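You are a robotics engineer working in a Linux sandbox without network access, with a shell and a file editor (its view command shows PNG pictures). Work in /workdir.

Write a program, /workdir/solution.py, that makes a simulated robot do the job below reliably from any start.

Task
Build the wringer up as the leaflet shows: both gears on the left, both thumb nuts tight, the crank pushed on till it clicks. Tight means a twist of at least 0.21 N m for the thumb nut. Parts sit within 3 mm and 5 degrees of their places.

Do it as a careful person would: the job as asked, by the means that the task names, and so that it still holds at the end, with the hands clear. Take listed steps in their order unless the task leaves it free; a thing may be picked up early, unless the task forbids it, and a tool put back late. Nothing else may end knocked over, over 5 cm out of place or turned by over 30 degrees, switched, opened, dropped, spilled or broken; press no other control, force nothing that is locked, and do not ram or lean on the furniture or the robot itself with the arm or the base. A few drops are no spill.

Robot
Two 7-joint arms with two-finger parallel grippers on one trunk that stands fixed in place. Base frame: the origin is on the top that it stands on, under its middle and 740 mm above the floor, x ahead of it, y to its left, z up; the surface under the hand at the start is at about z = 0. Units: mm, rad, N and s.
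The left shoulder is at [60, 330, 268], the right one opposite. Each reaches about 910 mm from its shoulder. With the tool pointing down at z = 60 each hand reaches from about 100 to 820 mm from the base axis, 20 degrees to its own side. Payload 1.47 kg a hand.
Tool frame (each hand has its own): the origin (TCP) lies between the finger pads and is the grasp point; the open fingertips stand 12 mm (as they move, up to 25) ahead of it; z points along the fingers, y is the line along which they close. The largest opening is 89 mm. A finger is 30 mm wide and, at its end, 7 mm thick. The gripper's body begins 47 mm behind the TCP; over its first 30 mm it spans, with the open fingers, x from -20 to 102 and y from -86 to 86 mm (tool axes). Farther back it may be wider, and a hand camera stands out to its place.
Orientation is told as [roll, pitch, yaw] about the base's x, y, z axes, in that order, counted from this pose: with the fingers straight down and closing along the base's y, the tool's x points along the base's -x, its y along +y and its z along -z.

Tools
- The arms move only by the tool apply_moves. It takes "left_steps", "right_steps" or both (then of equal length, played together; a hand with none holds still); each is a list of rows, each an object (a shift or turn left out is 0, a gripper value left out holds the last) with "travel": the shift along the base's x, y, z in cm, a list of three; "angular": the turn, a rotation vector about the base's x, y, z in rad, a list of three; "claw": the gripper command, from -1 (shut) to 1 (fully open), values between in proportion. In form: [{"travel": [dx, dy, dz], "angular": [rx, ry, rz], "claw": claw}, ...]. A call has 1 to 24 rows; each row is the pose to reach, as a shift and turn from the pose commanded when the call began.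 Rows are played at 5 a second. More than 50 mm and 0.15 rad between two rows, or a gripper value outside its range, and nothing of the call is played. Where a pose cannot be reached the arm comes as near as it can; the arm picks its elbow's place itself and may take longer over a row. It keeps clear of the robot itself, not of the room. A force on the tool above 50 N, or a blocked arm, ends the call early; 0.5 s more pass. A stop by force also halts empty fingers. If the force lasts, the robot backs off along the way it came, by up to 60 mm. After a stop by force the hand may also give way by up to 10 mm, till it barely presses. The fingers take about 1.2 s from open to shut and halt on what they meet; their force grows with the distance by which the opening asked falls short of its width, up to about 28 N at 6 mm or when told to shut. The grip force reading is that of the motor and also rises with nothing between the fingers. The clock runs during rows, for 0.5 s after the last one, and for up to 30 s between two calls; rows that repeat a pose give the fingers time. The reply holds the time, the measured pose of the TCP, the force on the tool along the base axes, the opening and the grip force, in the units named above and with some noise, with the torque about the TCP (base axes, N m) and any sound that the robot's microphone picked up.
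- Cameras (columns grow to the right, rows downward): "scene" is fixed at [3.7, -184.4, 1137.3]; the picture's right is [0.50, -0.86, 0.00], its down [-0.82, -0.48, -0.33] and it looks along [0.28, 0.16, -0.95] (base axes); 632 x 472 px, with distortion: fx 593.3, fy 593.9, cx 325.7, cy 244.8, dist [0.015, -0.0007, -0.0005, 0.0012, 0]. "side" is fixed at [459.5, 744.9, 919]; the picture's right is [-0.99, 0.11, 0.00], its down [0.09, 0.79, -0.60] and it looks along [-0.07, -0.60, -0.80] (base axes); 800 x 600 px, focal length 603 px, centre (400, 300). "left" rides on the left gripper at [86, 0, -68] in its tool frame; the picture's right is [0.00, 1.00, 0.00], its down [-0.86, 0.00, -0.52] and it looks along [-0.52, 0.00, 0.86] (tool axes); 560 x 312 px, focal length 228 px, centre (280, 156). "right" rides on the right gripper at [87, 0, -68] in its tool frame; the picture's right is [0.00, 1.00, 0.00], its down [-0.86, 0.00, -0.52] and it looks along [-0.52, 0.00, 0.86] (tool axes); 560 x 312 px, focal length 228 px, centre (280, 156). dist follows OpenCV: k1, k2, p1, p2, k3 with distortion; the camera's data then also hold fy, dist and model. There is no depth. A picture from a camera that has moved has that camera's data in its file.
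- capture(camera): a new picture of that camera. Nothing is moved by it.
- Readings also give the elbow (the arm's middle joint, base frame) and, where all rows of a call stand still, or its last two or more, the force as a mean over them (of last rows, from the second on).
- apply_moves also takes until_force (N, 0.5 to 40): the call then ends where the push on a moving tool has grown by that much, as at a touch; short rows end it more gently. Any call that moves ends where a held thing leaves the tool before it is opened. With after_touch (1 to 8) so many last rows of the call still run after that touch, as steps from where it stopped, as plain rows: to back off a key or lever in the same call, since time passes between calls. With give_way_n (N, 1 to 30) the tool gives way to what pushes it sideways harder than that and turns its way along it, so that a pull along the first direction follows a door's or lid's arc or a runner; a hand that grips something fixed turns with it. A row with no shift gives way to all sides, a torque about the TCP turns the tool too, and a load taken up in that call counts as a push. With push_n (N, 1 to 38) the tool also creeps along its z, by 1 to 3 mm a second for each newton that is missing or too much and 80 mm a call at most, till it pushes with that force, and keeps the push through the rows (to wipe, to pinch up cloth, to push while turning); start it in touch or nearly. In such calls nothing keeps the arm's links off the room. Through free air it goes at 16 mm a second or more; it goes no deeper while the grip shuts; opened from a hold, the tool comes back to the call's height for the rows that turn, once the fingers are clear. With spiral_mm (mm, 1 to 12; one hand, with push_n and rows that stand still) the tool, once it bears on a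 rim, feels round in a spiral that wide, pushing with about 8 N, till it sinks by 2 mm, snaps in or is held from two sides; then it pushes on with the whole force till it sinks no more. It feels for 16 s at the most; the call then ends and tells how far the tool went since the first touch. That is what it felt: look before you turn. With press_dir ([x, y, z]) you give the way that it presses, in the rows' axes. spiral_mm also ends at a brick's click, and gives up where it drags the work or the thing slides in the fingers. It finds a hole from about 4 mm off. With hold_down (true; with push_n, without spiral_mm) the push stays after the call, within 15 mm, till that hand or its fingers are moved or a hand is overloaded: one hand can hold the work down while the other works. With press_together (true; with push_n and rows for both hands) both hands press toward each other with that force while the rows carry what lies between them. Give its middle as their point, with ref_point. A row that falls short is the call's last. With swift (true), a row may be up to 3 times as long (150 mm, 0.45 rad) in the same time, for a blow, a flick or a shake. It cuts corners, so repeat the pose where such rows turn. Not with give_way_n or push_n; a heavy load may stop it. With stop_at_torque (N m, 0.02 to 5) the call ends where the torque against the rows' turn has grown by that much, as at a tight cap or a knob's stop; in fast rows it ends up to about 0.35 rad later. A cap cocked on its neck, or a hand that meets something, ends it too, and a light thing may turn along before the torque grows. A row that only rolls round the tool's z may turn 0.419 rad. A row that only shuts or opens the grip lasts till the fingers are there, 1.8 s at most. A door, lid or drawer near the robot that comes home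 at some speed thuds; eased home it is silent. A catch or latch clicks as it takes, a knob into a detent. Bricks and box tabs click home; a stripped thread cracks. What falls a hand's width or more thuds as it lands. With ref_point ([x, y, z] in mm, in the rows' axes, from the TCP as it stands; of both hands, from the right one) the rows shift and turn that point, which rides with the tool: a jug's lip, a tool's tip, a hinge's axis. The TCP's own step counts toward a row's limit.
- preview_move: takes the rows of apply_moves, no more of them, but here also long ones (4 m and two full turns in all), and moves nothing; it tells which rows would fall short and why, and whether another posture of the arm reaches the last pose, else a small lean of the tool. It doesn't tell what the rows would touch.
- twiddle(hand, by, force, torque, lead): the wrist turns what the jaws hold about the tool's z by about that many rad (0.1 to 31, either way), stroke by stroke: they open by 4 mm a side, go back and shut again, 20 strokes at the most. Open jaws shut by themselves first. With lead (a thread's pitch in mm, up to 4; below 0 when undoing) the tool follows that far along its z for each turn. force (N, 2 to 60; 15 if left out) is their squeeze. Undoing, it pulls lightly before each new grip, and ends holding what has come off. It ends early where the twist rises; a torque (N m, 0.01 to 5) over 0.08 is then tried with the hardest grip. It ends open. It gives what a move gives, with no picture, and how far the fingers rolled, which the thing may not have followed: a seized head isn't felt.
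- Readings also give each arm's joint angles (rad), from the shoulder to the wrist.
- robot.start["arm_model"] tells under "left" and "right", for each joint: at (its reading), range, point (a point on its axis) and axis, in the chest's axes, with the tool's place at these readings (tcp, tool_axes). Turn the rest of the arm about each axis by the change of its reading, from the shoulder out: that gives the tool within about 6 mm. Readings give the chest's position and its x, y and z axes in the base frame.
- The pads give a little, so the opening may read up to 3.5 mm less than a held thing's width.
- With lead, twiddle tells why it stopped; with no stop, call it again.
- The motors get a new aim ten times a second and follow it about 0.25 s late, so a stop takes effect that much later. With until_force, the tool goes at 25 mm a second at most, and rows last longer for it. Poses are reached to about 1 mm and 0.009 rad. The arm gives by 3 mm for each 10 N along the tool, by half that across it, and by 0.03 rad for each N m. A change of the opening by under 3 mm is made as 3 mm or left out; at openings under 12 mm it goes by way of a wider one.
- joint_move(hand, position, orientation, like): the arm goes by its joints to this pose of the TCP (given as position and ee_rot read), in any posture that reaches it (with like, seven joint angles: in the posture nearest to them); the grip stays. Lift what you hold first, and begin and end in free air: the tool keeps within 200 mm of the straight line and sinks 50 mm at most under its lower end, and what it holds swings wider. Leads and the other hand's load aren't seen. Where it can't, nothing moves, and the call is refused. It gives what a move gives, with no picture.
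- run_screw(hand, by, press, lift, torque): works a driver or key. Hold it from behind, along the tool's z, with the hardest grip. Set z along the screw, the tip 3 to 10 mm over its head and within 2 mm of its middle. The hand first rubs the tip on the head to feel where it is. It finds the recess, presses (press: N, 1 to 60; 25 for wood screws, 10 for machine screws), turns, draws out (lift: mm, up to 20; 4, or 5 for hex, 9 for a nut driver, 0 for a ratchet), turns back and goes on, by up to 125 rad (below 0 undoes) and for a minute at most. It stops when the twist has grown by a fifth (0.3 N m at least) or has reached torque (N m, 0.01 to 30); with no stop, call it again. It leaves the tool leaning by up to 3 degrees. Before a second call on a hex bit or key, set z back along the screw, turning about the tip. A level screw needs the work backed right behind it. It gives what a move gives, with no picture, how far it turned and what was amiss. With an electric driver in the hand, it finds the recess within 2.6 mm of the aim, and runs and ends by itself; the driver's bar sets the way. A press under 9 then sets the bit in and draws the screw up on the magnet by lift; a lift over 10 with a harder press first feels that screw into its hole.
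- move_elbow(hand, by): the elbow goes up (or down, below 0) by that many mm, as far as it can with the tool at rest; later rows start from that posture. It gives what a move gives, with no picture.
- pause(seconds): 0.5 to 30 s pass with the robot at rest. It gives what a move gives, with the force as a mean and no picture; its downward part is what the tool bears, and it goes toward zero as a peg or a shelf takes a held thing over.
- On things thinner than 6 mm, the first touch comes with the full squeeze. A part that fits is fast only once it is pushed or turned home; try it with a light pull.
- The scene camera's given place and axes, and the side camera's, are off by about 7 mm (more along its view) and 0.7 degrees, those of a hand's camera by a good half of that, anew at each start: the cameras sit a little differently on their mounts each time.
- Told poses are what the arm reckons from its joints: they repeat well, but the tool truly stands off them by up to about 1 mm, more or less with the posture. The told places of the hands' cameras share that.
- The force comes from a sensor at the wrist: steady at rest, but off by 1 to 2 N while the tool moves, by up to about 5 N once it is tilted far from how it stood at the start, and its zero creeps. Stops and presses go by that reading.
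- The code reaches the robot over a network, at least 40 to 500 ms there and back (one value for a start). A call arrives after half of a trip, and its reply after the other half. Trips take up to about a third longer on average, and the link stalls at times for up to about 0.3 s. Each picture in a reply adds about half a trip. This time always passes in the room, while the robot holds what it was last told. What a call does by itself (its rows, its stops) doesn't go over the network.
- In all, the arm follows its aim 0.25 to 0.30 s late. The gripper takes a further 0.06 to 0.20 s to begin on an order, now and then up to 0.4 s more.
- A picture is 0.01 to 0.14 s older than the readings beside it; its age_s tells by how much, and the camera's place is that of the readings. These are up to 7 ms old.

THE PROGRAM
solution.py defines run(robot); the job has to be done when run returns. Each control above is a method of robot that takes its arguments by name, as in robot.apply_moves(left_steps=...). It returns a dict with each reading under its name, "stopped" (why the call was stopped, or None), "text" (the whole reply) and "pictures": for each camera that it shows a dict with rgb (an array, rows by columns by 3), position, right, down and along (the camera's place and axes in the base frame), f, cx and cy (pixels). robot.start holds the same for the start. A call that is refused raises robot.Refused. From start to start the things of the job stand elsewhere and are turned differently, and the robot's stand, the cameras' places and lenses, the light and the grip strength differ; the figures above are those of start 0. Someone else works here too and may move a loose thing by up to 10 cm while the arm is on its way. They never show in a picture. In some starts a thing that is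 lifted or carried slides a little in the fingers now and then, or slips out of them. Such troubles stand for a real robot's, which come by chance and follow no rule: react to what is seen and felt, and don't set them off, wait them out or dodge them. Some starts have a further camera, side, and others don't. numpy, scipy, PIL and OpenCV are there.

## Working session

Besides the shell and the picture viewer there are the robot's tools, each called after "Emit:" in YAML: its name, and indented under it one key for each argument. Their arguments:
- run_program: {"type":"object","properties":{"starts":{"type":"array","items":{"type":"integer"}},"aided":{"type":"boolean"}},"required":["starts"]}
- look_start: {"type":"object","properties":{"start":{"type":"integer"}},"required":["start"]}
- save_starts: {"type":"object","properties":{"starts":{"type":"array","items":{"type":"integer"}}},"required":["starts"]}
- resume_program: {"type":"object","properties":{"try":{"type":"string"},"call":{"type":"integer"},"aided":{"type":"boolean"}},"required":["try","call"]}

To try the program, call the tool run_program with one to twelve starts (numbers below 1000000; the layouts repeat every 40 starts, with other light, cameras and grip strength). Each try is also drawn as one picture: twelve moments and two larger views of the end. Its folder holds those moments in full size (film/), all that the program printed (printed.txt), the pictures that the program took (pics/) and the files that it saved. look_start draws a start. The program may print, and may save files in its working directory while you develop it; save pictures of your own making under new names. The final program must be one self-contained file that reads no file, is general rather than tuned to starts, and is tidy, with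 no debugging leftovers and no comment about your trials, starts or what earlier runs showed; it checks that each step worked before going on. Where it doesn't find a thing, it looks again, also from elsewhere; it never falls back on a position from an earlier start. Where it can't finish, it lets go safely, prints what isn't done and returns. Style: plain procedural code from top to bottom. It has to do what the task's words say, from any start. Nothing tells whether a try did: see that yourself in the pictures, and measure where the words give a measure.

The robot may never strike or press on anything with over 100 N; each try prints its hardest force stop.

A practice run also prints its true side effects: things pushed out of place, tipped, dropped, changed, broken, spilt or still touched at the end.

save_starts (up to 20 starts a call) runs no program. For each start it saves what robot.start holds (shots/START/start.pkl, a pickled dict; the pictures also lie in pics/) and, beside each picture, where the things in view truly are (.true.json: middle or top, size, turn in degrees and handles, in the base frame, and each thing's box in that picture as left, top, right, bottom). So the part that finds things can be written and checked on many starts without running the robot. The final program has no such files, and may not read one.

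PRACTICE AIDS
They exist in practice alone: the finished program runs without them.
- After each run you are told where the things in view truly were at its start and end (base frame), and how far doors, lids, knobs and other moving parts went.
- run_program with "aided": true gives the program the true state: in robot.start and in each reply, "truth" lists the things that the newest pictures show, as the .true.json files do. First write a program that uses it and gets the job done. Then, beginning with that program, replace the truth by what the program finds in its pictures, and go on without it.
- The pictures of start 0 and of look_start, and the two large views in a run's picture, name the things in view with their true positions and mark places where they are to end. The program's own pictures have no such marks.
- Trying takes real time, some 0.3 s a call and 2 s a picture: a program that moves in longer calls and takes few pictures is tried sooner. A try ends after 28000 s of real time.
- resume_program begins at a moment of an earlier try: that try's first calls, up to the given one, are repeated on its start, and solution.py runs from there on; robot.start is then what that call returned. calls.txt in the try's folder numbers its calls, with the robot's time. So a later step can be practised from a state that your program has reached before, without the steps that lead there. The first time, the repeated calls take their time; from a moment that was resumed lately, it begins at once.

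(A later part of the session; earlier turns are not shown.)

```bash
cd /workdir && cat src/30_arm.py src/35_move.py
```

```text
# ---------------------------------------------------------------- the arms and the room that they need

# Link, place from the shoulder with all joints at zero, and radius; the left arm is the mirror image.
ARM_BALLS = np.array([
    (0, 0, 0, -290, 68), (0, 0, 0, -230, 47), (0, 0, 0, -190, 47), (0, 0, 0, -150, 47), (1, 0, 0, -100, 47),
    (1, 0, 5, -50, 51), (1, 0, 10, 0, 56), (2, 0, 68, 0, 57), (2, 0, 66, 55, 56), (2, 0, 55, 110, 55),
    (2, 0, 15, 155, 50), (2, 0, 0, 190, 48), (3, 5, 0, 225, 48), (3, 45, 10, 280, 55), (4, 52, -50, 293, 48),
    (4, 35, -52, 345, 46), (4, 0, -45, 395, 45), (4, -25, -5, 430, 47), (4, -25, 0, 465, 43),
    (5, -25, -20, 510, 32), (5, -25, -48, 550, 27), (5, -25, -48, 590, 28), (5, -25, -35, 635, 42),
    (6, -25, 20, 635, 45), (6, -65, 0, 632, 43), (6, -101, 0, 635, 45), (6, -101, 0, 675, 43),
    (6, -101, 0, 710, 41)])
ARM_LINKS = ARM_BALLS[:, 0]
MAST = solid([rod(2, 0, 0, 60, 0, 160, DARK), box(-90, 35, -45, 45, 150, 260, DARK)]
             + [rod(2, -25 - 0.25 * (z - 204), 0, 35, z - 40, z + 40, DARK) for z in range(280, 720, 80)]
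             + [box(-250, 120, -260, 260, 760, 1200, DARK)])
CLUTTER = Record(shape=solid([box(-200, 1200, -1500, 1500, -50, 45, DARK)]), pose=np.eye(4))
PARKED = np.array([1.3, -0.15, -1.9, 1.5, 0, 1.9, 0.7])
TRANSIT_GAP = 20
ARM_GAP = 25
COLUMN_GAP = 12
CARRY_STEP = 70
WRIST_ROLL = 2.3


def model_arm(start, hand):
    model, chest = start["arm_model"][hand], np.array(start["chest position"])
    axes, points = unit(model["axis"]), np.array(model["point"]) + chest
    twists = np.zeros((7, 4, 4))
    twists[:, :3, :3] = [np.cross(np.eye(3), axis) for axis in axes]
    twists[:, :3, 3] = np.cross(points, axes)
    arm = Record(axes=axes, points=points, twists=twists, at=np.array(model["at"]), shoulder=points[1],
                 limits=np.array(model["range"]).T, tool=pose(model["tcp"] + chest, squared_up(model["tool_axes"])))
    arm.limits[:, 4] = -WRIST_ROLL, WRIST_ROLL
    places = ARM_BALLS[:, 1:4] * [1, -np.sign(arm.shoulder[1]), 1] + arm.shoulder
    upright = link_poses(arm, np.zeros((1, 7)))[0]
    arm.balls = np.array([[*carry(invert(upright[link]), place), 1] for link, place in zip(ARM_LINKS, places)])
    return arm


def link_poses(arm, joints):
    angles = (joints - arm.at)[:, :, None, None]
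    steps = np.eye(4) + np.sin(angles) * arm.twists + (1 - np.cos(angles)) * (arm.twists @ arm.twists)
    links = np.tile(np.eye(4), (len(joints), 8, 1, 1))
    for index in range(7):
        links[:, index + 1] = links[:, index] @ steps[:, index]
    return links


def tool_poses(arm, joints):
    return link_poses(arm, joints)[:, 7] @ arm.tool


def jacobians(arm, joints):
    links = link_poses(arm, joints)
    tools = links[:, 7] @ arm.tool
    axes = (links[:, :7, :3, :3] @ arm.axes[:, :, None])[..., 0]
    points = (links[:, :7, :3, :3] @ arm.points[:, :, None])[..., 0] + links[:, :7, :3, 3]
    return tools, np.concatenate([np.cross(axes, tools[:, None, :3, 3] - points) / 300, axes], 2)


def solve(arm, target, joints, rounds, wrap=False):
    """Moves each row of joints the shortest way to the tool pose; also tells which got there in good shape."""
    for _ in range(rounds):
        tools, columns = jacobians(arm, joints)
        error = np.hstack([(target[:3, 3] - tools[:, :3, 3]) / 300,
                           Rotation.from_matrix(target[:3, :3] @ tools[:, :3, :3].transpose(0, 2, 1)).as_rotvec()])
        square = columns.transpose(0, 2, 1) @ columns
        there = np.abs(error).max(1) < 1e-3
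        if there.all():
            break
        step = (columns @ np.linalg.solve(square + 1e-3 * np.eye(6), error[..., None]))[..., 0]
        joints = joints + step * np.minimum(1, 0.5 / np.maximum(np.abs(step).max(1, keepdims=True), 1e-9))
        if wrap:
            joints[:, ::2] = (joints[:, ::2] + np.pi) % (2 * np.pi) - np.pi
            joints[:, 1::2] = np.clip(joints[:, 1::2], *arm.limits[:, 1::2])
    inside = ((joints > arm.limits[0] + 0.07) & (joints < arm.limits[1] - 0.07)).all(1)
    return joints, there & inside & (np.linalg.eigvalsh(square)[:, 0] > 0.1 ** 2)


def joints_of(hand):
    return np.array(world.reading[hand + "_joint angles"])


def tool_of(hand):
    angles = Rotation.from_euler("xyz", world.reading[hand + "_ee_rot"])
    return pose(world.reading[hand + "_position"], angles.as_matrix() @ FINGERS_DOWN)


def opening_of(hand):
    return float(np.clip(world.reading[hand + "_gripper_width"], 0, WIDE_OPEN))


def hand_balls(width, load=None):
    """The balls of a gripper and of the part in it, in tool axes."""
    rows = balls(gripper(round(width)))
    if load is None:
        return rows
    held = balls(load.shape)
    return np.vstack([rows, np.column_stack([carry(load.grip, held[:, :3]), held[:, 3]])])


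def placed_balls(hand, joints, rows):
    """The centres of an arm's balls, followed by those of its hand, for each row of joints; and their radii."""
    arm = world.arms[hand]
    links = link_poses(arm, joints)
    tools = links[:, 7] @ arm.tool
    own = (links[:, ARM_LINKS] @ arm.balls[:, :, None])[..., :3, 0]
    carried = rows[:, :3] @ tools[:, :3, :3].transpose(0, 2, 1) + tools[:, None, :3, 3]
    return np.concatenate([own, carried], 1), np.concatenate([ARM_BALLS[:, 4], rows[:, 3]])


def obstacles(*without):
    lying = [part for part in world.parts if part.sure and part.hand is None]
    return world.fixtures + [part for part in lying if all(part is not other for other in without)]


def room(points, radii, things, gap=0.0):
    """How far each ball stays from the table and, beyond the gap, from the things."""
    flat, size = points.reshape(-1, 3), np.broadcast_to(radii, points.shape[:-1]).reshape(-1)
    free, size = flat[:, 2] - size, size + gap
    for thing in things:
        local = carry(invert(thing.pose), flat)
        near = np.maximum(thing.shape.low - local, local - thing.shape.high).max(1) - size < 20
        if near.any():
            free[near] = np.minimum(free[near], distance(thing.shape, local[near]) - size[near])
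    return free.reshape(points.shape[:-1])


def between(points, radii, others, other_radii):
    """The least gap between two sets of balls, for each row."""
    square = ((points ** 2).sum(-1)[..., None] + (others ** 2).sum(-1)[..., None, :]
              - 2 * points @ others.swapaxes(-1, -2))
    return (np.sqrt(np.maximum(square, 0)) - radii[:, None] - other_radii).min((-1, -2))


def hand_margins(rows):
    """The fingers may come very near to things; the rest of the hand keeps a little more."""
    return np.where((rows[:, 2] > -55) & (rows[:, 3] < 10), 0.4, 3.5)


def hand_fits(tools, rows, things, gap):
    points = np.array([carry(tool, rows[:, :3]) for tool in tools])
    return room(points, rows[:, 3] + hand_margins(rows), things, gap).min() >= 0


def claimed(hand, joints, rows):
    """The balls that the other arm has to stay out of; it may come nearest to the fixed base."""
    rows = coarse(rows)
    points, radii = placed_balls(hand, joints, rows)
    gaps = np.concatenate([np.minimum(4 + 10 * ARM_LINKS, ARM_GAP), np.full(len(rows), ARM_GAP - 6)])
    return points.reshape(-1, 3), np.tile(radii + gaps, len(joints))


def other_arm(hand):
    other = OTHER[hand]
    return claimed(other, joints_of(other)[None], hand_balls(opening_of(other), world.load[other]))


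def own_gap(points, radii):
    """How far the links of an arm stay from each other, for each row of placed balls."""
    links = np.pad(ARM_LINKS, (0, len(radii) - len(ARM_LINKS)), constant_values=7)
    pairs = (links >= 5, links <= 2), (links == 4, links <= 1), (links == 7, (links == 3) | (links == 4))
    return np.min([between(points[:, far], radii[far], points[:, near], radii[near]) for far, near in pairs], 0)


def from_columns(points):
    """The level distance of points from the nearest of the arms' bases and the mast."""
    axes = [(0, 0)] + [arm.shoulder[:2] for arm in world.arms.values()]
    return np.linalg.norm(points[..., None, :2] - axes, axis=-1).min(-1)


def column_gap(tools, rows):
    """For each pose, how much farther a hand stays from the bases and the mast than the robot itself demands."""
    tools = np.asarray(tools)
    points = rows[:, :3] @ tools[:, :3, :3].transpose(0, 2, 1) + tools[:, None, :3, 3]
    aside = from_columns(points) - np.interp(points[..., 2], (100, 130), (63, 52))
    beyond = points[..., 2] - np.clip(points[..., 2], 36, 300)
    return (np.hypot(np.maximum(aside, 0), beyond) - rows[:, 3]).min(1) - 7


def slack(hand, joints, rows, groups, gap, company=None):
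    """For each row of joints, the room left beyond what is needed: to each group of things, and to the robot."""
    points, radii = placed_balls(hand, joints, rows)
    sizes = radii + np.concatenate([np.full(len(ARM_LINKS), 14), hand_margins(rows)])
    moving = slice(np.count_nonzero(ARM_LINKS < 2), None)
    return np.column_stack([*(room(points[:, moving], sizes[moving], things, gap).min(1) for things in groups),
                            own_gap(points, radii) - 6 - gap / 2,
                            column_gap(tool_poses(world.arms[hand], joints), rows) + 2 - gap,
                            between(points, radii, *(company or world.parking[OTHER[hand]].balls)) - gap / 4])


def posture(hand, path, rows, things, gap, company=None, spare=0.0):
    """The most comfortable joints that take the tool along the poses of path, or None.

    spare is the turn in rad that the last joint has to have left to either side.
    """
    arm = world.arms[hand]
    wrist = path[-1][:3, 3] - 247 * path[-1][:3, 2] - arm.shoulder
    off_columns = column_gap(path, rows).min()
    if np.linalg.norm(wrist) > 725 or off_columns < gap - 2 or not hand_fits(path, rows, things, gap):
        return None
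    heading = np.arctan2(wrist[1], wrist[0]) * arm.axes[0, 2]
    seeds = np.array([(heading - 0.5 * swivel, -0.2, swivel, 1.9, roll, bend, spin)
                      for swivel in (0, 0.5, -0.5, 1.3, -1.3) for spin in (-2.1, 0, 2.1)
                      for roll, bend in ((0, 1.5), (1.6, 1.2), (-1.6, 1.2), (0, -0.8))])
    joints, good = solve(arm, path[-1], seeds, 25, wrap=True)
    track = [joints[good & (np.abs(joints[:, 6]) < arm.limits[1, 6] - spare)]]
    for target in path[-2::-1]:
        if len(track[0]):
            joints, good = solve(arm, target, track[0], 8)
            good &= np.abs(joints - track[0]).max(1) < 0.9
            track = [step[good] for step in [joints] + track]
    track = np.stack(track, 1)
    cost = max(COLUMN_GAP - off_columns, 0)
    for miss in world.misses:
        if miss.hand == hand and (np.abs(miss.path[-1] - path[-1]) < [0.2, 0.2, 0.2, 12]).all():
            track, cost = track[np.abs(track[:, 0] - miss.track[0]).max(1) > 0.25], cost + 4
    cost += (np.abs(track[:, -1]) @ [0.1, 0, 0.6, 0, 0.4, 0, 0.1]
             + 3 * np.maximum(0.35 - np.minimum(track - arm.limits[0], arm.limits[1] - track).min(1), 0).sum(1))
    cost += 0.15 * np.maximum(25 - own_gap(*placed_balls(hand, track[:, -1], rows)), 0) + 2 * (track[:, -1, 3] > 2.75)
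    for index in np.argsort(cost)[:20]:
        if slack(hand, track[index], rows, [things], gap, company).min() >= 0:
            return Record(hand=hand, path=path, track=track[index], cost=cost[index], rows=rows)
    return None


def stride(changes):
    return np.linalg.norm(changes * [1, 1, 1, 1, 0.7, 0.7, 0.4], axis=-1)


def steady(tools, leash):
    """Which poses keep a load about upright and within a leash of the way between the first two."""
    places, tilts = tools[:, :3, 3], np.arccos(np.clip(-tools[:, 2, 2], -1, 1))
    offsets = (places - places[0])[:, :2]
    along = np.clip(offsets @ offsets[1] / (offsets[1] @ offsets[1] + 1), 0, 1)
    astray = np.linalg.norm(offsets - along[:, None] * offsets[1], axis=1)
    return (tilts < tilts[:2].max() + 0.4) & (np.maximum(astray, places[:, 2] - places[:2, 2].max()) < leash)


def detours(arm, start, goal):
    """Postures that hold the tool beside the frame, turned as on the way from one posture to another."""
    found = []
    for share, (x, y) in itertools.product((0.25, 0.75), itertools.product((-135, 0, 135), (-175, 0, 175))):
        joints = (start + share * (goal - start))[None]
        tool = tool_poses(arm, joints)[0]
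        tool[:3, 3] = carry(world.frame.pose, np.array([x, y, max(tool[2, 3], 140)]))
        joints, good = solve(arm, tool, joints, 15)
        found += list(joints[good])
    return np.reshape(found, (-1, 7))


def carries(arm, nodes):
    """For joint moves between each two postures: how far the tool goes, and how far of that over hazards."""
    joints = nodes[:, None] + np.linspace(0, 1, 9)[:, None, None, None] * (nodes - nodes[:, None])
    places = np.array([tool_poses(arm, stage.reshape(-1, 7))[:, :3, 3] for stage in joints])
    below = ((places[1:] + places[:-1]) / 2 - map_cells(0)[0, 0]) / MAP_CELL
    steps = np.linalg.norm(np.diff(places, axis=0), axis=2)
    return np.sum([steps, steps * sample(world.hazards, below[..., 1::-1])], 1).reshape(2, len(nodes), -1)


def route(hand, goal, longest, leash):
    """Postures from here to the goal with clear, straight joint moves between them; none if there is no way.

    longest limits the stride of the first move. Near an end that stands close to something, the way may
    come as close to that. A load is carried in short moves, and round the hazards.
    """
    arm, start = world.arms[hand], joints_of(hand)
    rows, company = hand_balls(opening_of(hand), world.load[hand]), other_arm(hand)
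    groups = obstacles(), world.unknown + [CLUTTER]
    nodes = [start, goal, *world.trail[hand]]
    for end, height in itertools.product((start, goal), (70, 180, 300)):
        nodes.append(solve(arm, shift(z=height) @ tool_poses(arm, end[None])[0], end[None], 10)[0][0])
    count = 1200 if world.load[hand] else 300
    shares = world.dice.uniform(-0.1, 1.1, (count, 7))
    scatter = world.dice.normal(size=(count, 7)) * np.linspace(0.1, 0.9, count)[:, None]
    nodes = np.clip(np.vstack([nodes, start + shares * (goal - start) + scatter]),
                    arm.limits[0] + 0.03, arm.limits[1] - 0.03)
    if world.load[hand]:
        nodes = np.insert(nodes[steady(tool_poses(arm, nodes), leash)], 2, detours(arm, start, goal), 0)
    free = np.concatenate([slack(hand, nodes[first:first + 30], rows, groups, TRANSIT_GAP, company)
                           for first in range(0, len(nodes), 30)])
    keep = np.flatnonzero((free >= 0).all(1) | (np.arange(len(nodes)) < 2))[:70]
    nodes, free = nodes[keep], np.minimum(free[keep], 0)
    carried, risked = carries(arm, nodes) if world.load[hand] else np.zeros((2, len(nodes), len(nodes)))
    lengths = stride(nodes[:, None] - nodes) + 0.5 + carried / 500 + risked / 35
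    lengths[0, stride(nodes - start) > longest] = np.inf

    @functools.cache
    def clear(first, second):
        sweep = np.abs(nodes[second] - nodes[first]) @ [600, 600, 500, 500, 300, 300, 130]
        share = np.linspace(0, 1, int(sweep / 25) + 3)
        joints = nodes[first] + share[:, None] * (nodes[second] - nodes[first])
        places = tool_poses(arm, joints)[:, :3, 3]
        if (np.linalg.norm(places - places[0] - share[:, None] * (places[-1] - places[0]), axis=1).max() > 170
                or places[:, 2].min() < min(places[0, 2], places[-1, 2]) - 35):
            return False
        covered = np.linalg.norm(places[:, None] - places[[0, -1]], axis=2, keepdims=True)
        allowed = np.minimum((free[[first, second]] - 2 + 0.15 * covered).min(1), 0)
        return all((slack(hand, joints[part::4], rows, groups, TRANSIT_GAP, company) >= allowed[part::4]).all()
                   for part in range(min(4, len(joints))))

    for _ in range(500):
        before = shortest_path(lengths, indices=0, return_predecessors=True)[1]
        if before[1] < 0:
            break
        chain = [1]
        while chain[0]:
            chain.insert(0, before[chain[0]])
        closed = next((leg for leg in itertools.pairwise(chain) if not clear(*sorted(leg))), None)
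        if closed is None:
            return np.vstack([np.linspace(*nodes[[first, second]], int(carried[first, second] / CARRY_STEP) + 2)[1:]
                              for first, second in itertools.pairwise(chain)])
        lengths[closed] = lengths[closed[::-1]] = np.inf
    return []


# ---------------------------------------------------------------- moving

def act(control, **arguments):
    """Calls a control of the robot, and notices when a carried part is gone."""
    try:
        world.reading = getattr(world.robot, control)(**arguments)
    except world.robot.Refused as reason:
        raise Refusal(str(reason)) from reason
    world.sounds += "".join(line for line in world.reading["text"].split("\n") if line.startswith("heard"))
    if control in ("joint_move", "twiddle") or world.reading["stopped"]:
        world.commanded = {hand: tool_of(hand) for hand in HANDS}
    for hand, part in world.load.items():
        gone = "left the tool" in (world.reading["stopped"] or "") and opening_of(hand) < 2
        if part is not None and (gone or opening_of(hand) < part.width - 6):
            let_go(part, sure=False)
            raise Setback(f"the {part.kind.name} left the {hand} hand")
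    return world.reading


def let_go(part, sure):
    """Enters in the map that a part is no longer held."""
    world.load[part.hand] = None
    part.pose, part.hand, part.sure = tool_of(part.hand) @ part.grip, None, sure


def glide(hand, target, step=25.0, guard=None, **options):
    """Moves the tool in a straight line; tells whether it arrived without a stop."""
    if guard:
        options["until_force"] = guard
    while True:
        start = world.commanded[hand]
        travel, spin = difference(start, target)
        count = int(max(np.linalg.norm(travel) / step, np.linalg.norm(spin) / 0.08)) + 1
        shares = np.arange(1, min(count, 24) + 1) / count
        rows = [{"travel": (travel * share / 10).tolist(), "angular": (spin * share).tolist()} for share in shares]
        expected = blend(start, target, shares[-1])
        stopped = act("apply_moves", **{hand + "_steps": rows}, **options)["stopped"]
        arrived = not stopped and apart(tool_of(hand), expected) < 6
        world.commanded[hand] = blend(expected, tool_of(hand), 0.3 if arrived else 1)
        if not arrived or count <= 24:
            return arrived


def set_opening(hand, width):
    claw = float(np.clip(2 * width / WIDE_OPEN - 1, -1, 1))
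    act("apply_moves", **{hand + "_steps": [{"claw": claw}] * 2})


def travel(plan, attempts):
    """Brings a hand by its joints to the start of a planned track; tells whether it got there."""
    hand, longest, refusals = plan.hand, np.inf, 0
    for attempt in range(attempts):
        if np.abs(joints_of(hand) - plan.track[0]).max() < 0.02:
            return True
        if refusals > 1 and plan is not world.parking[hand]:
            break
        stops = route(hand, plan.track[0], longest, 110 + 40 * attempt)
        for joints in stops:
            tool, start = tool_poses(world.arms[hand], joints[None])[0], joints_of(hand)
            angles = Rotation.from_matrix(tool[:3, :3] @ FINGERS_DOWN).as_euler("xyz")
            try:
                reply = act("joint_move", hand=hand, position=tool[:3, 3].tolist(), orientation=angles.tolist(),
                            like=joints.tolist())
            except Refusal:
                longest = max(0.6 * stride(joints - start), 0.45)
                refusals += np.allclose(joints, plan.track[0])
                break
            world.trail[hand], longest = world.trail[hand][-5:] + [start], np.inf
            if reply["stopped"]:
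                raise Setback(f"the {hand} arm was stopped on its way: {reply['stopped']}")
            if np.allclose(joints, plan.track[0]):
                return True
    return False


def go(plan):
    """Brings a hand to the start of a planned track, with the other arm out of the way."""
    hand, other = plan.hand, OTHER[plan.hand]
    if between(*placed_balls(hand, plan.track, plan.rows), *other_arm(hand)).min() < 0:
        park(other)
    if travel(plan, 3):
        return
    if not world.way_out[other]:
        park(other)
    if not travel(plan, 7):
        world.misses.append(plan)
        raise Setback(f"no clear way for the {hand} arm")


def park(hand):
    """Parks an arm; where it is hemmed in, the other one gives way, and then it draws straight back."""
    for attempts, retreat in ((3, 0), (5, 0), (5, 40), (7, 40)):
        if retreat:
            glide(hand, pose(retreat * unit(Z - tool_of(hand)[:3, 2])) @ world.commanded[hand], 8, guard=6)
        if travel(world.parking[hand], attempts):
            return
        if not world.way_out[OTHER[hand]]:
            travel(world.parking[OTHER[hand]], attempts)
    raise Setback(f"no clear way for the {hand} arm")


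def plan_parking(hand):
    track, rows = PARKED[None], hand_balls(WIDE_OPEN)
    return Record(hand=hand, path=tool_poses(world.arms[hand], track), track=track, rows=rows,
                  balls=claimed(hand, track, rows))


def camera_pose(target, reach, heading, dip, roll=0):
    """A camera that looks at the target from a distance, along a heading and so many degrees downward."""
    level = pose(rotation=np.column_stack([-Y, -Z, X]))
    return pose(target) @ turn(Z, heading) @ turn(Y, dip) @ level @ turn(Z, roll) @ shift(z=-reach)


def aim(hand, camera, company=None):
    """A plan that puts a hand's camera at this pose, or None."""
    tool = camera @ invert(world.lenses[hand] @ world.mounts[hand])
    return posture(hand, [tool], hand_balls(WIDE_OPEN), obstacles() + world.unknown + [CLUTTER], TRANSIT_GAP, company)


def aims(hand, target, stances, company=None):
    """The plans that look at a target from all round, for pairs of distance and dip."""
    cameras = [camera_pose(target, reach, heading, dip, roll)
               for (reach, dip), heading, roll in itertools.product(stances, range(0, 360, 45), (0, 180))]
    return list(filter(None, (aim(hand, camera, company) for camera in cameras)))


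def effort(plan):
    return plan.cost + 0.15 * np.abs(plan.track[0] - joints_of(plan.hand)).max()


def go_to_any(plans):
    """Opens the hand at the first of these plans that can be reached; gives that hand in a list, or none."""
    for plan in plans[:4]:
        with contextlib.suppress(Setback):
            go(plan)
            if opening_of(plan.hand) < WIDE_OPEN - 4:
                set_opening(plan.hand, WIDE_OPEN)
            return [plan.hand]
    return []


def view_from(plans):
    return snap(*go_to_any(plans))


def wake_up(robot):
    start = robot.start
    world.robot, world.reading, world.dice = robot, start, np.random.default_rng(0)
    world.arms = {hand: model_arm(start, hand) for hand in HANDS}
    world.mounts, world.load = {hand: np.eye(4) for hand in HANDS}, dict.fromkeys(HANDS)
    world.lenses = {hand: invert(tool_of(hand)) @ told_camera(start["pictures"][hand]) for hand in HANDS}
    world.optics = {hand: {"focal": picture["f"], "centre": np.array([picture["cx"], picture["cy"]]) - 0.5,
                           "size": np.array(picture["rgb"].shape[1::-1])}
                    for hand, picture in start["pictures"].items()}
    world.parts, world.racks, world.unknown, world.fixtures = [], [], [], [Record(shape=MAST, pose=np.eye(4))]
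    world.way_out, world.trail, world.misses, world.sounds = dict.fromkeys(HANDS), dict.fromkeys(HANDS, []), [], ""
    world.commanded = {hand: tool_of(hand) for hand in HANDS}
    world.parking = {hand: plan_parking(hand) for hand in HANDS}
```

```bash
cd /workdir && cat src/40_see.py
```

```text
# ---------------------------------------------------------------- pictures

# Hue and its leeway in degrees, and the saturation from which a colour counts, against the table's grey.
COLOURS = {GREEN: (135, 36, 0.22), BRASS: (36, 16, 0.36), BLUE: (222, 24, 0.34), RED: (5, 11, 0.45),
           ORANGE: (19, 8, 0.5), TAN: (31, 9, 0.36), CREAM: (44, 22, 0.12)}
KINDRED = {BRASS, TAN, CREAM, ORANGE}, {WHITE, CREAM}, {RED, ORANGE}, {BLUE}
OPPONENTS = np.array([[0.25, 0.25, 0.25], [1.2, -1.2, 0], [0.5, 0.5, -1]], np.float32).T


def told_camera(picture):
    return pose(picture["position"], squared_up([picture["right"], picture["down"], picture["along"]]))


def outlook(hand, *moves):
    """Where a hand's camera is and what of the robot stands before it, now or after moves of hands to joints."""
    stance = {side: joints_of(side) for side in HANDS}
    tools, widths = {side: tool_of(side) for side in HANDS}, {side: opening_of(side) for side in HANDS}
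    for side, joints in moves:
        stance[side], tools[side] = joints, tool_poses(world.arms[side], joints[None])[0]
        widths[side] = widths[side] if world.load[side] else WIDE_OPEN
    arms = [placed_balls(side, stance[side][None], np.zeros((0, 4))) for side in HANDS]
    return Record(hand=hand, tool=tools[hand], camera=tools[hand] @ world.lenses[hand] @ world.mounts[hand],
                  **world.optics[hand],
                  screens=[Record(shape=gripper(round(widths[side]), side != hand), pose=tools[side])
                           for side in HANDS],
                  balls=np.vstack([np.column_stack([points[0], radii]) for points, radii in arms]))


def smoothed(rgb):
    return cv2.GaussianBlur(rgb.astype(np.float32), (0, 0), 0.7) + 2


def make_view(hand, picture):
    """The outlook with its exposure: the bytes and the shape of its picture, and the table's grey in it."""
    rgb = smoothed(picture["rgb"])
    level = rgb.mean(2)
    plain = (np.abs(np.log(rgb / level[..., None])).max(2) < 0.16) & (level > 60) & (rgb.max(2) < 245)
    grey = [np.percentile(level, 80)]
    if plain.sum() > 500:
        grey = np.median(rgb[plain & (level >= np.median(level[plain]))], 0)
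    view = outlook(hand)
    view.told, view.exposure = told_camera(picture), (np.uint8(picture["rgb"]).tobytes(), rgb.shape, tuple(grey))
    view.camera = view.told @ world.mounts[hand]
    return view


@functools.lru_cache(maxsize=5)
def develop(data, shape, grey):
    """The layers of an exposure, with its colours set against the grey."""
    raw = smoothed(np.frombuffer(data, np.uint8).reshape(shape))
    rgb = raw / np.float32(grey)
    hsv = cv2.cvtColor(rgb, cv2.COLOR_RGB2HSV)
    return Record(rgb=rgb, hsv=hsv, likeness={},
                  glare=np.clip(raw @ np.ones(3, np.float32) / 75 - 7.9, 0, 1) * np.clip(hsv[..., 2] * 8 - 9, 0, 1))


def snap(*hands):
    act("pause", seconds=0.5)
    return [make_view(hand, world.robot.capture(camera=hand)["pictures"][hand]) for hand in hands]


def likeness(layers, tint):
    """From 0 to 1, how well each pixel suits a tint."""
    if tint not in layers.likeness:
        hue, saturation, value = layers.hsv.transpose(2, 0, 1)
        if tint in COLOURS:
            wanted, leeway, least = COLOURS[tint]
            off = ((hue - wanted + 180) % 360 - 180) / leeway
            suits = np.exp(-(off * off) ** 2) * np.clip(saturation / least * 1.4 - 0.8, 0, 1)
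            suits *= np.clip(value * 14 - 0.8, 0, 1)
        else:
            suits = np.clip(value * 5 - 0.8, 0, 1)
        if tint in (BRASS, RED, TAN, CREAM):
            suits = np.maximum(suits, layers.glare)
        if tint in (STEEL, CREAM, WHITE):
            suits = suits * np.clip(5 - saturation * 10, 0, 1)
        layers.likeness[tint] = (np.clip(2 - value * 3, 0, 1) if tint == DARK else suits).astype(np.float32)
    return layers.likeness[tint]


def project(view, points):
    local = carry(invert(view.camera), points)
    depth = np.maximum(local[..., 2], 1e-3)
    return local[..., :2] / depth[..., None] * view.focal + view.centre, depth


def on_level(view, pixels, height):
    """Where the rays through these pixels come down to a height."""
    rays = np.column_stack([(pixels - view.centre) / view.focal, np.ones(len(pixels))]) @ view.camera[:3, :3].T
    eye = view.camera[:3, 3]
    return eye + rays * ((eye[2] - height) / np.maximum(-rays[:, 2], 1e-3))[:, None]


def sample(image, pixels):
    return map_coordinates(image, [pixels[..., 1], pixels[..., 0]], order=1, mode="nearest")


def warp(image, pixels, border=cv2.BORDER_CONSTANT):
    return cv2.remap(np.float32(image), np.float32(pixels), None, cv2.INTER_LINEAR, borderMode=border)


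def in_sight(view, points, things, rim=4):
    """Which points lie in the picture with neither the robot nor one of the things before them."""
    pixels, depth = project(view, points)
    seen = (depth > 25) & (pixels > rim).all(1) & (pixels < view.size - 1 - rim).all(1)
    eye = view.camera[:3, 3]
    for grow, group in ((0.8, view.screens), (-0.2, things)):
        for thing in group:
            back = invert(thing.pose)
            seen[seen] = ~blocked(thing.shape, carry(back, eye), carry(back, points[seen]), grow)
    rays, centres = points[seen] - eye, view.balls[:, :3] - eye
    length = np.linalg.norm(rays, axis=1, keepdims=True)
    along = np.clip(rays @ centres.T / length, 0, length)
    seen[seen] = ((centres ** 2).sum(1) - along * (2 * rays @ centres.T / length - along)
                  > (view.balls[:, 3] + 4) ** 2).all(1)
    return seen


# ---------------------------------------------------------------- fitting solids to edges

def visible_edges(view, thing, others, spacing=2.5):
    """Points along the edges of a thing that the view shows, with their normals in the picture."""
    shape, eye = thing.shape, carry(invert(thing.pose), view.camera[:3, 3])
    rows = np.vstack([creases(shape), limbs(shape, eye)])
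    pixel = np.linalg.norm(rows[:, :3] - eye, axis=1) / view.focal
    rows = rows[np.diff(np.floor(np.cumsum(np.minimum(EDGE_STEP / pixel / spacing, 1))), prepend=0) > 0]
    rows = rows[in_sight(view, carry(thing.pose, rows[:, :3]), [thing, *others])]
    rays = rows[:, :3] - eye
    across = np.cross(unit(rays), rows[:, 3:6])
    weight = np.linalg.norm(across, axis=1)
    across = unit(across * np.sign((across * rows[:, 6:9]).sum(1, keepdims=True)))
    pixel = np.linalg.norm(rays, axis=1, keepdims=True) / view.focal
    contour, near_contour = (~blocked(shape, eye, eye + 3 * (rays + across * step), 0) for step in (0.3, 3 * pixel))
    use = (contour | ~near_contour) & (weight > 0.25)
    points = carry(thing.pose, rows[use, :3])
    pixels, depth = project(view, points)
    along = unit(project(view, points + 0.1 * rows[use, 3:6] @ thing.pose[:3, :3].T)[0] - pixels)
    normal = along[:, ::-1] * [1, -1]
    outward = project(view, points + 0.1 * across[use] @ thing.pose[:3, :3].T)[0] - pixels
    normal *= np.sign((normal * outward).sum(1, keepdims=True))
    slope = np.column_stack([normal * view.focal, -(normal * (pixels - view.centre)).sum(1)]) / depth[:, None]
    return Record(points=points, pixels=pixels, normal=normal, slope=slope @ view.camera[:3, :3].T,
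                  tint=rows[use, 9].astype(int), contour=contour[use],
                  weight=weight[use] * np.where(contour[use], 1, 0.5) * np.clip(EDGE_STEP / pixel[use, 0] / 2, 1, 2))


def edge_profiles(view, edges, reach):
    """For steps along each normal: where exactly an edge peaks there, and how much it looks like the thing's."""
    steps, layers = np.arange(-reach - 2, reach + 2.1, 0.5), develop(*view.exposure)
    pixels = edges.pixels[:, None] + steps[:, None] * edges.normal[:, None]
    colour = np.stack([sample(layers.rgb[..., channel], pixels) for channel in range(3)], 2) @ OPPONENTS
    suits = np.zeros(pixels.shape[:2])
    for tint in set(edges.tint):
        suits[edges.tint == tint] = sample(likeness(layers, tint), pixels[edges.tint == tint])
    change = np.linalg.norm(colour[:, 4:-2] - colour[:, 2:-4], axis=2)
    before, here, after = change[:, :-2], change[:, 1:-1], change[:, 2:]
    inner, outer = suits[:, :-8], suits[:, 8:]
    lone = (edges.contour & (edges.tint != WHITE) & (edges.tint != STEEL))[:, None]
    strength = here / np.clip(colour[:, 4:-4, 0] + 0.3, 0.5, 1)
    strength = np.clip(strength / 0.08 - 0.2, 0, 1) * (0.7 + 0.3 * np.minimum(strength / 0.25, 1))
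    merit = (here >= before) & (here > after)
    merit = merit * strength * np.minimum(1.3 * inner, 1) * (1 - 0.6 * outer * lone)
    return steps[4:-4] + 0.25 * (before - after) / np.minimum(before - 2 * here + after, -1e-6), merit


def twist_rows(edges, pivot):
    """How far each edge point moves in the picture for a shift and a turn in the pivot's axes."""
    axes = pivot[:3, :3]
    return np.hstack([edges.slope @ axes, np.cross(edges.points - pivot[:3, 3], edges.slope) @ axes])


def leeway(mm, degrees):
    return np.concatenate([np.broadcast_to(mm, 3), np.radians(np.broadcast_to(degrees, 3))])


def fit(views, thing, spread, reaches, pivot=None, anchors=(), others=(), view_spread=(0.05, 0.01),
        mount_spread=(0.01, 0.005)):
    """Moves a thing, the hands and their cameras, each within its spread, till the edges suit the pictures.

    spread holds in the pivot's axes. The anchors stand still and lend their edges; the others only hide.
    A thing in a hand goes with that hand's view. Gives the thing's pose, the share of its outline that
    the pictures bear out and the corrections of the cameras' mounts.
    """
    pivot = pose(middle(thing)) if pivot is None else pivot
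    spreads = np.concatenate([spread] + [leeway(*mount_spread)] * 2 + [leeway(*view_spread)] * len(views))
    change = np.zeros((len(spreads) // 6, 6))
    links = [[(3 + index, view.tool), (1 + HANDS.index(view.hand), view.camera)] for index, view in enumerate(views)]
    own_links = [link[0] for link, view in zip(links, views) if view.hand == getattr(thing, "hand", None)][-1:]
    own_links.append((0, pivot))

    def moved(start, chain):
        for block, about in chain[::-1]:
            start = nudge(about, change[block]) @ invert(about) @ start
        return start

    for reach in reaches:
        now = Record(shape=thing.shape, pose=moved(thing.pose, own_links))
        rows, found, merit, weight, outline = [], [], [], [], []
        for view, chain in zip(views, links):
            view = Record(**{**vars(view), "camera": moved(view.camera, chain)})
            for subject in (now, *anchors):
                edges = visible_edges(view, subject, [one for one in (now, *anchors, *others) if one is not subject],
                                      2.5 if subject is now else 5)
                block_rows = np.zeros((len(edges.points), *change.shape))
                for sign, (block, about) in [(-1, link) for link in chain] + [(1, link) for link in own_links]:
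                    if sign < 0 or subject is now:
                        block_rows[:, block] += sign * twist_rows(edges, about)
                places, merits = edge_profiles(view, edges, reach)
                rows.append(block_rows.reshape(-1, len(spreads)))
                found.append(places)
                merit.append(merits)
                weight.append(edges.weight * np.where(edges.tint == STEEL, 0.4, 1))
                outline.append(edges.contour * np.where(edges.tint == thing.shape.tint[0], 1, 0.5) * (subject is now))
        rows, found, merit, weight, outline = map(np.concatenate, (rows, found, merit, weight, outline))
        step, every = np.zeros(len(spreads)), np.arange(len(rows))
        for width in reach * np.array([0.6, 0.5, 0.4, 0.3]):
            scores = merit * np.exp(-0.5 * ((found - (rows @ step)[:, None]) / width) ** 2)
            best = scores.argmax(1)
            weighted = rows.T * (weight * scores[every, best] / max(width, 0.8) ** 2)
            step = np.linalg.solve(weighted @ rows + np.diag(spreads ** -2.0),
                                   weighted @ found[every, best] - change.ravel() / spreads ** 2)
        change += step.reshape(-1, 6)
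    borne = (merit * (np.abs(found - (rows @ step)[:, None]) < 1.2)).max(1, initial=0)
    return Record(pose=moved(thing.pose, own_links), support=np.minimum(borne / 0.5, 1) @ outline / (outline.sum() + 2),
                  mounts={hand: nudge(np.eye(4), change[1 + index]) for index, hand in enumerate(HANDS)})


# ---------------------------------------------------------------- finding things

def rested(kind, down, height=0):
    """The pose of a kind that lies with this direction down, its middle over the origin."""
    axis = np.cross(down, -Z)
    tilt = turn(unit(axis) if axis.any() else Y, np.degrees(np.arccos(np.clip(down @ -Z, -1, 1))))
    points = carry(tilt, hulls(kind.shape).reshape(-1, 3))
    centre = carry(tilt, (kind.shape.low + kind.shape.high) / 2)
    return shift(-centre[0], -centre[1], height - points[:, 2].min()) @ tilt


def shows_alike(view, points, tint):
    """Which rays to these points first meet a known thing that could be taken for a tint."""
    alike = np.zeros(len(points), bool)
    for thing in sorted([part for part in world.parts if part.sure] + [world.leaflet], key=lambda one: middle(one)[2]):
        back = invert(thing.pose)
        hit = blocked(thing.shape, carry(back, view.camera[:3, 3]), carry(back, points), 1.5)
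        alike[hit] = thing is world.leaflet or any({tint, thing.shape.tint[0]} <= group for group in KINDRED)
    return alike


def open_ground(view, things, level=0, tint=None, within=950):
    """The pixels that show a level with nothing known before it, nor anything like a tint behind it."""
    columns, lines = np.meshgrid(*(np.arange(1.5, size, 4) for size in view.size))
    pixels = np.column_stack([columns.ravel(), lines.ravel()])
    points = on_level(view, pixels, level + 11)
    free = in_sight(view, points, things, 0) & (np.linalg.norm(points - view.camera[:3, 3], axis=1) < within)
    if level:
        free[free] = ~shows_alike(view, on_level(view, pixels[free], 0), tint)
    return cv2.resize(free.reshape(lines.shape).astype(np.float32), tuple(view.size)) > 0.99


def brightness(layers, tint):
    """A picture in which things of a tint stand out as bright."""
    if tint in (WHITE, CREAM):
        pale = np.log(layers.hsv[..., 2] + 0.15) * 2.5 + likeness(layers, CREAM) * 0.3
        return pale - 2 * (1 - likeness(layers, WHITE))
    return likeness(layers, tint)


def outline_match(view, kind, free, place, lies, slide):
    """Slides each way to lie over the level around a place; gives for each the best score and its pose.

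    The score is the share of the outline that lies on a step up to the kind's colour.
    """
    eye, size = view.camera[:3, 3], np.linalg.norm(kind.shape.high - kind.shape.low)
    cell = max(project(view, place)[1] / view.focal * 0.8, size / 90)
    pieces = hulls(kind.shape)[kind.shape.tint == kind.tint]
    outlines = []
    for lie in lies:
        rays = carry(shift(*place[:2]) @ lie, pieces) - eye
        outlines.append((eye + rays * (place[2] - eye[2]) / np.minimum(rays[..., 2:], -20) - place)[..., :2] / cell)
    half, margin = int(min(np.abs(outlines).max(), 120)) + 2, int(slide / cell) + 1
    grid = np.arange(-half - margin, half + margin + 1) * cell
    pixels = project(view, place + np.stack([*np.meshgrid(grid, grid), np.zeros((len(grid),) * 2)], 2))[0]
    flat = warp(brightness(develop(*view.exposure), kind.tint), pixels, cv2.BORDER_REPLICATE)
    known = warp(free, pixels)
    down, right = np.gradient(cv2.GaussianBlur(flat, (0, 0), 0.8))
    scale = known / np.maximum(np.hypot(down, right), 0.14)
    flux = -np.gradient(down * scale, axis=0) - np.gradient(right * scale, axis=1)
    filled = (np.clip(flat, 0, 1) - 0.5) * known - 0.5 if kind.tint in COLOURS and kind.tint != CREAM else 0 * flat
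    results = []
    for lie, outline in zip(lies, outlines):
        stencil = np.zeros((2 * half + 1,) * 2, np.uint8)
        for piece in outline:
            cv2.fillConvexPoly(stencil, cv2.convexHull(np.round((piece + half) * 16).astype(np.int32)), 1, shift=4)
        stencil = cv2.GaussianBlur(stencil.astype(np.float32), (0, 0), 0.6)
        length = np.hypot(*np.gradient(stencil)).sum() + 1
        scores = cv2.matchTemplate(flux / length + filled / (stencil.sum() + 1), stencil, cv2.TM_CCORR)
        line, column = np.unravel_index(scores.argmax(), scores.shape)
        results.append((float(scores.max()), shift(*place[:2] + (np.array([column, line]) - margin) * cell) @ lie))
    return results


def detect(view, kind, free, near, lie, angles, slide):
    """The best score and pose of a thing of this kind that lies so near a place."""
    found = shift(*near[:2]) @ lie
    for turns, reach in ((angles, slide), ((-6, -3, 0, 3, 6) if len(angles) > 1 else (0,), 8)):
        place = middle(Record(shape=kind.shape, pose=found))
        lies = [turn(Z, angle) @ shift(*-place[:2]) @ found for angle in turns]
        score, found = max(outline_match(view, kind, free, place, lies, reach), key=lambda one: one[0])
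    return score, found


def search_upright(views, kind, xs, ys):
    """Tries a large thing at each place of a grid, facing the robot, and fits it where its edges step most."""
    rows = creases(kind.shape)
    rows = rows[rows[:, 9] == kind.tint]
    rows = rows[::len(rows) // 90]
    pairs = np.stack([rows[:, :3] - 7 * rows[:, 6:9], rows[:, :3] + 7 * rows[:, 6:9]])
    images = [np.where(open_ground(view, [], within=1e9), brightness(develop(*view.exposure), kind.tint), np.nan)
              for view in views]
    images = [np.pad(image, 1, constant_values=np.nan) for image in images]
    best = -np.inf, None
    for angle, x in itertools.product(range(-12, 13, 3), xs):
        grid, lie, total = x * X + ys[:, None] * Y, turn(Z, angle) @ rested(kind, kind.rests[0]), 0
        for view, image in zip(views, images):
            pixels = project(view, carry(lie, pairs)[:, :, None] + grid)[0]
            pixels = np.clip(pixels + 1.5, 0, view.size + 1).astype(int)
            inner, outer = image[pixels[..., 1], pixels[..., 0]]
            total = total + np.nansum(np.clip(inner - outer, -0.5, 0.5), 0)
        best = max(best, (total.max(), pose(grid[total.argmax()]) @ lie), key=lambda one: one[0])
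    return fit(views, Record(shape=kind.shape, pose=best[1]), leeway((10, 10, 1), (0.2, 0.2, 3)), (6, 4, 3, 2),
               mount_spread=(2, 0.3))


def plan_look(target, reach, span, aside_of):
    """Plans for a steep, clear view of the ground within span of the target, well aside of some views."""
    ground = target + span * np.array([X, Y, -X, -Y, 0 * X])
    plans = []
    for farther, dip in ((1, 80), (1, 62), (1.3, 80), (1, 48), (1.3, 60), (1.6, 72), (1.5, 42)):
        for plan in aims("left", target, [(reach * farther, dip)]) + aims("right", target, [(reach * farther, dip)]):
            view = outlook(plan.hand, (plan.hand, plan.track[0]))
            view.screens = [view.screens[HANDS.index(plan.hand)]]
            if all(unit(target - other.camera[:3, 3]) @ view.camera[:3, 2] < 0.86 for other in aside_of):
                plan.hidden = 1 - in_sight(view, ground, tall_things()).mean()
                plan.cost += 4 * plan.hidden + farther - dip / 40
                plans.append(plan)
        if any(plan.hidden == 0 for plan in plans):
            break
    return sorted(plans, key=effort)
```

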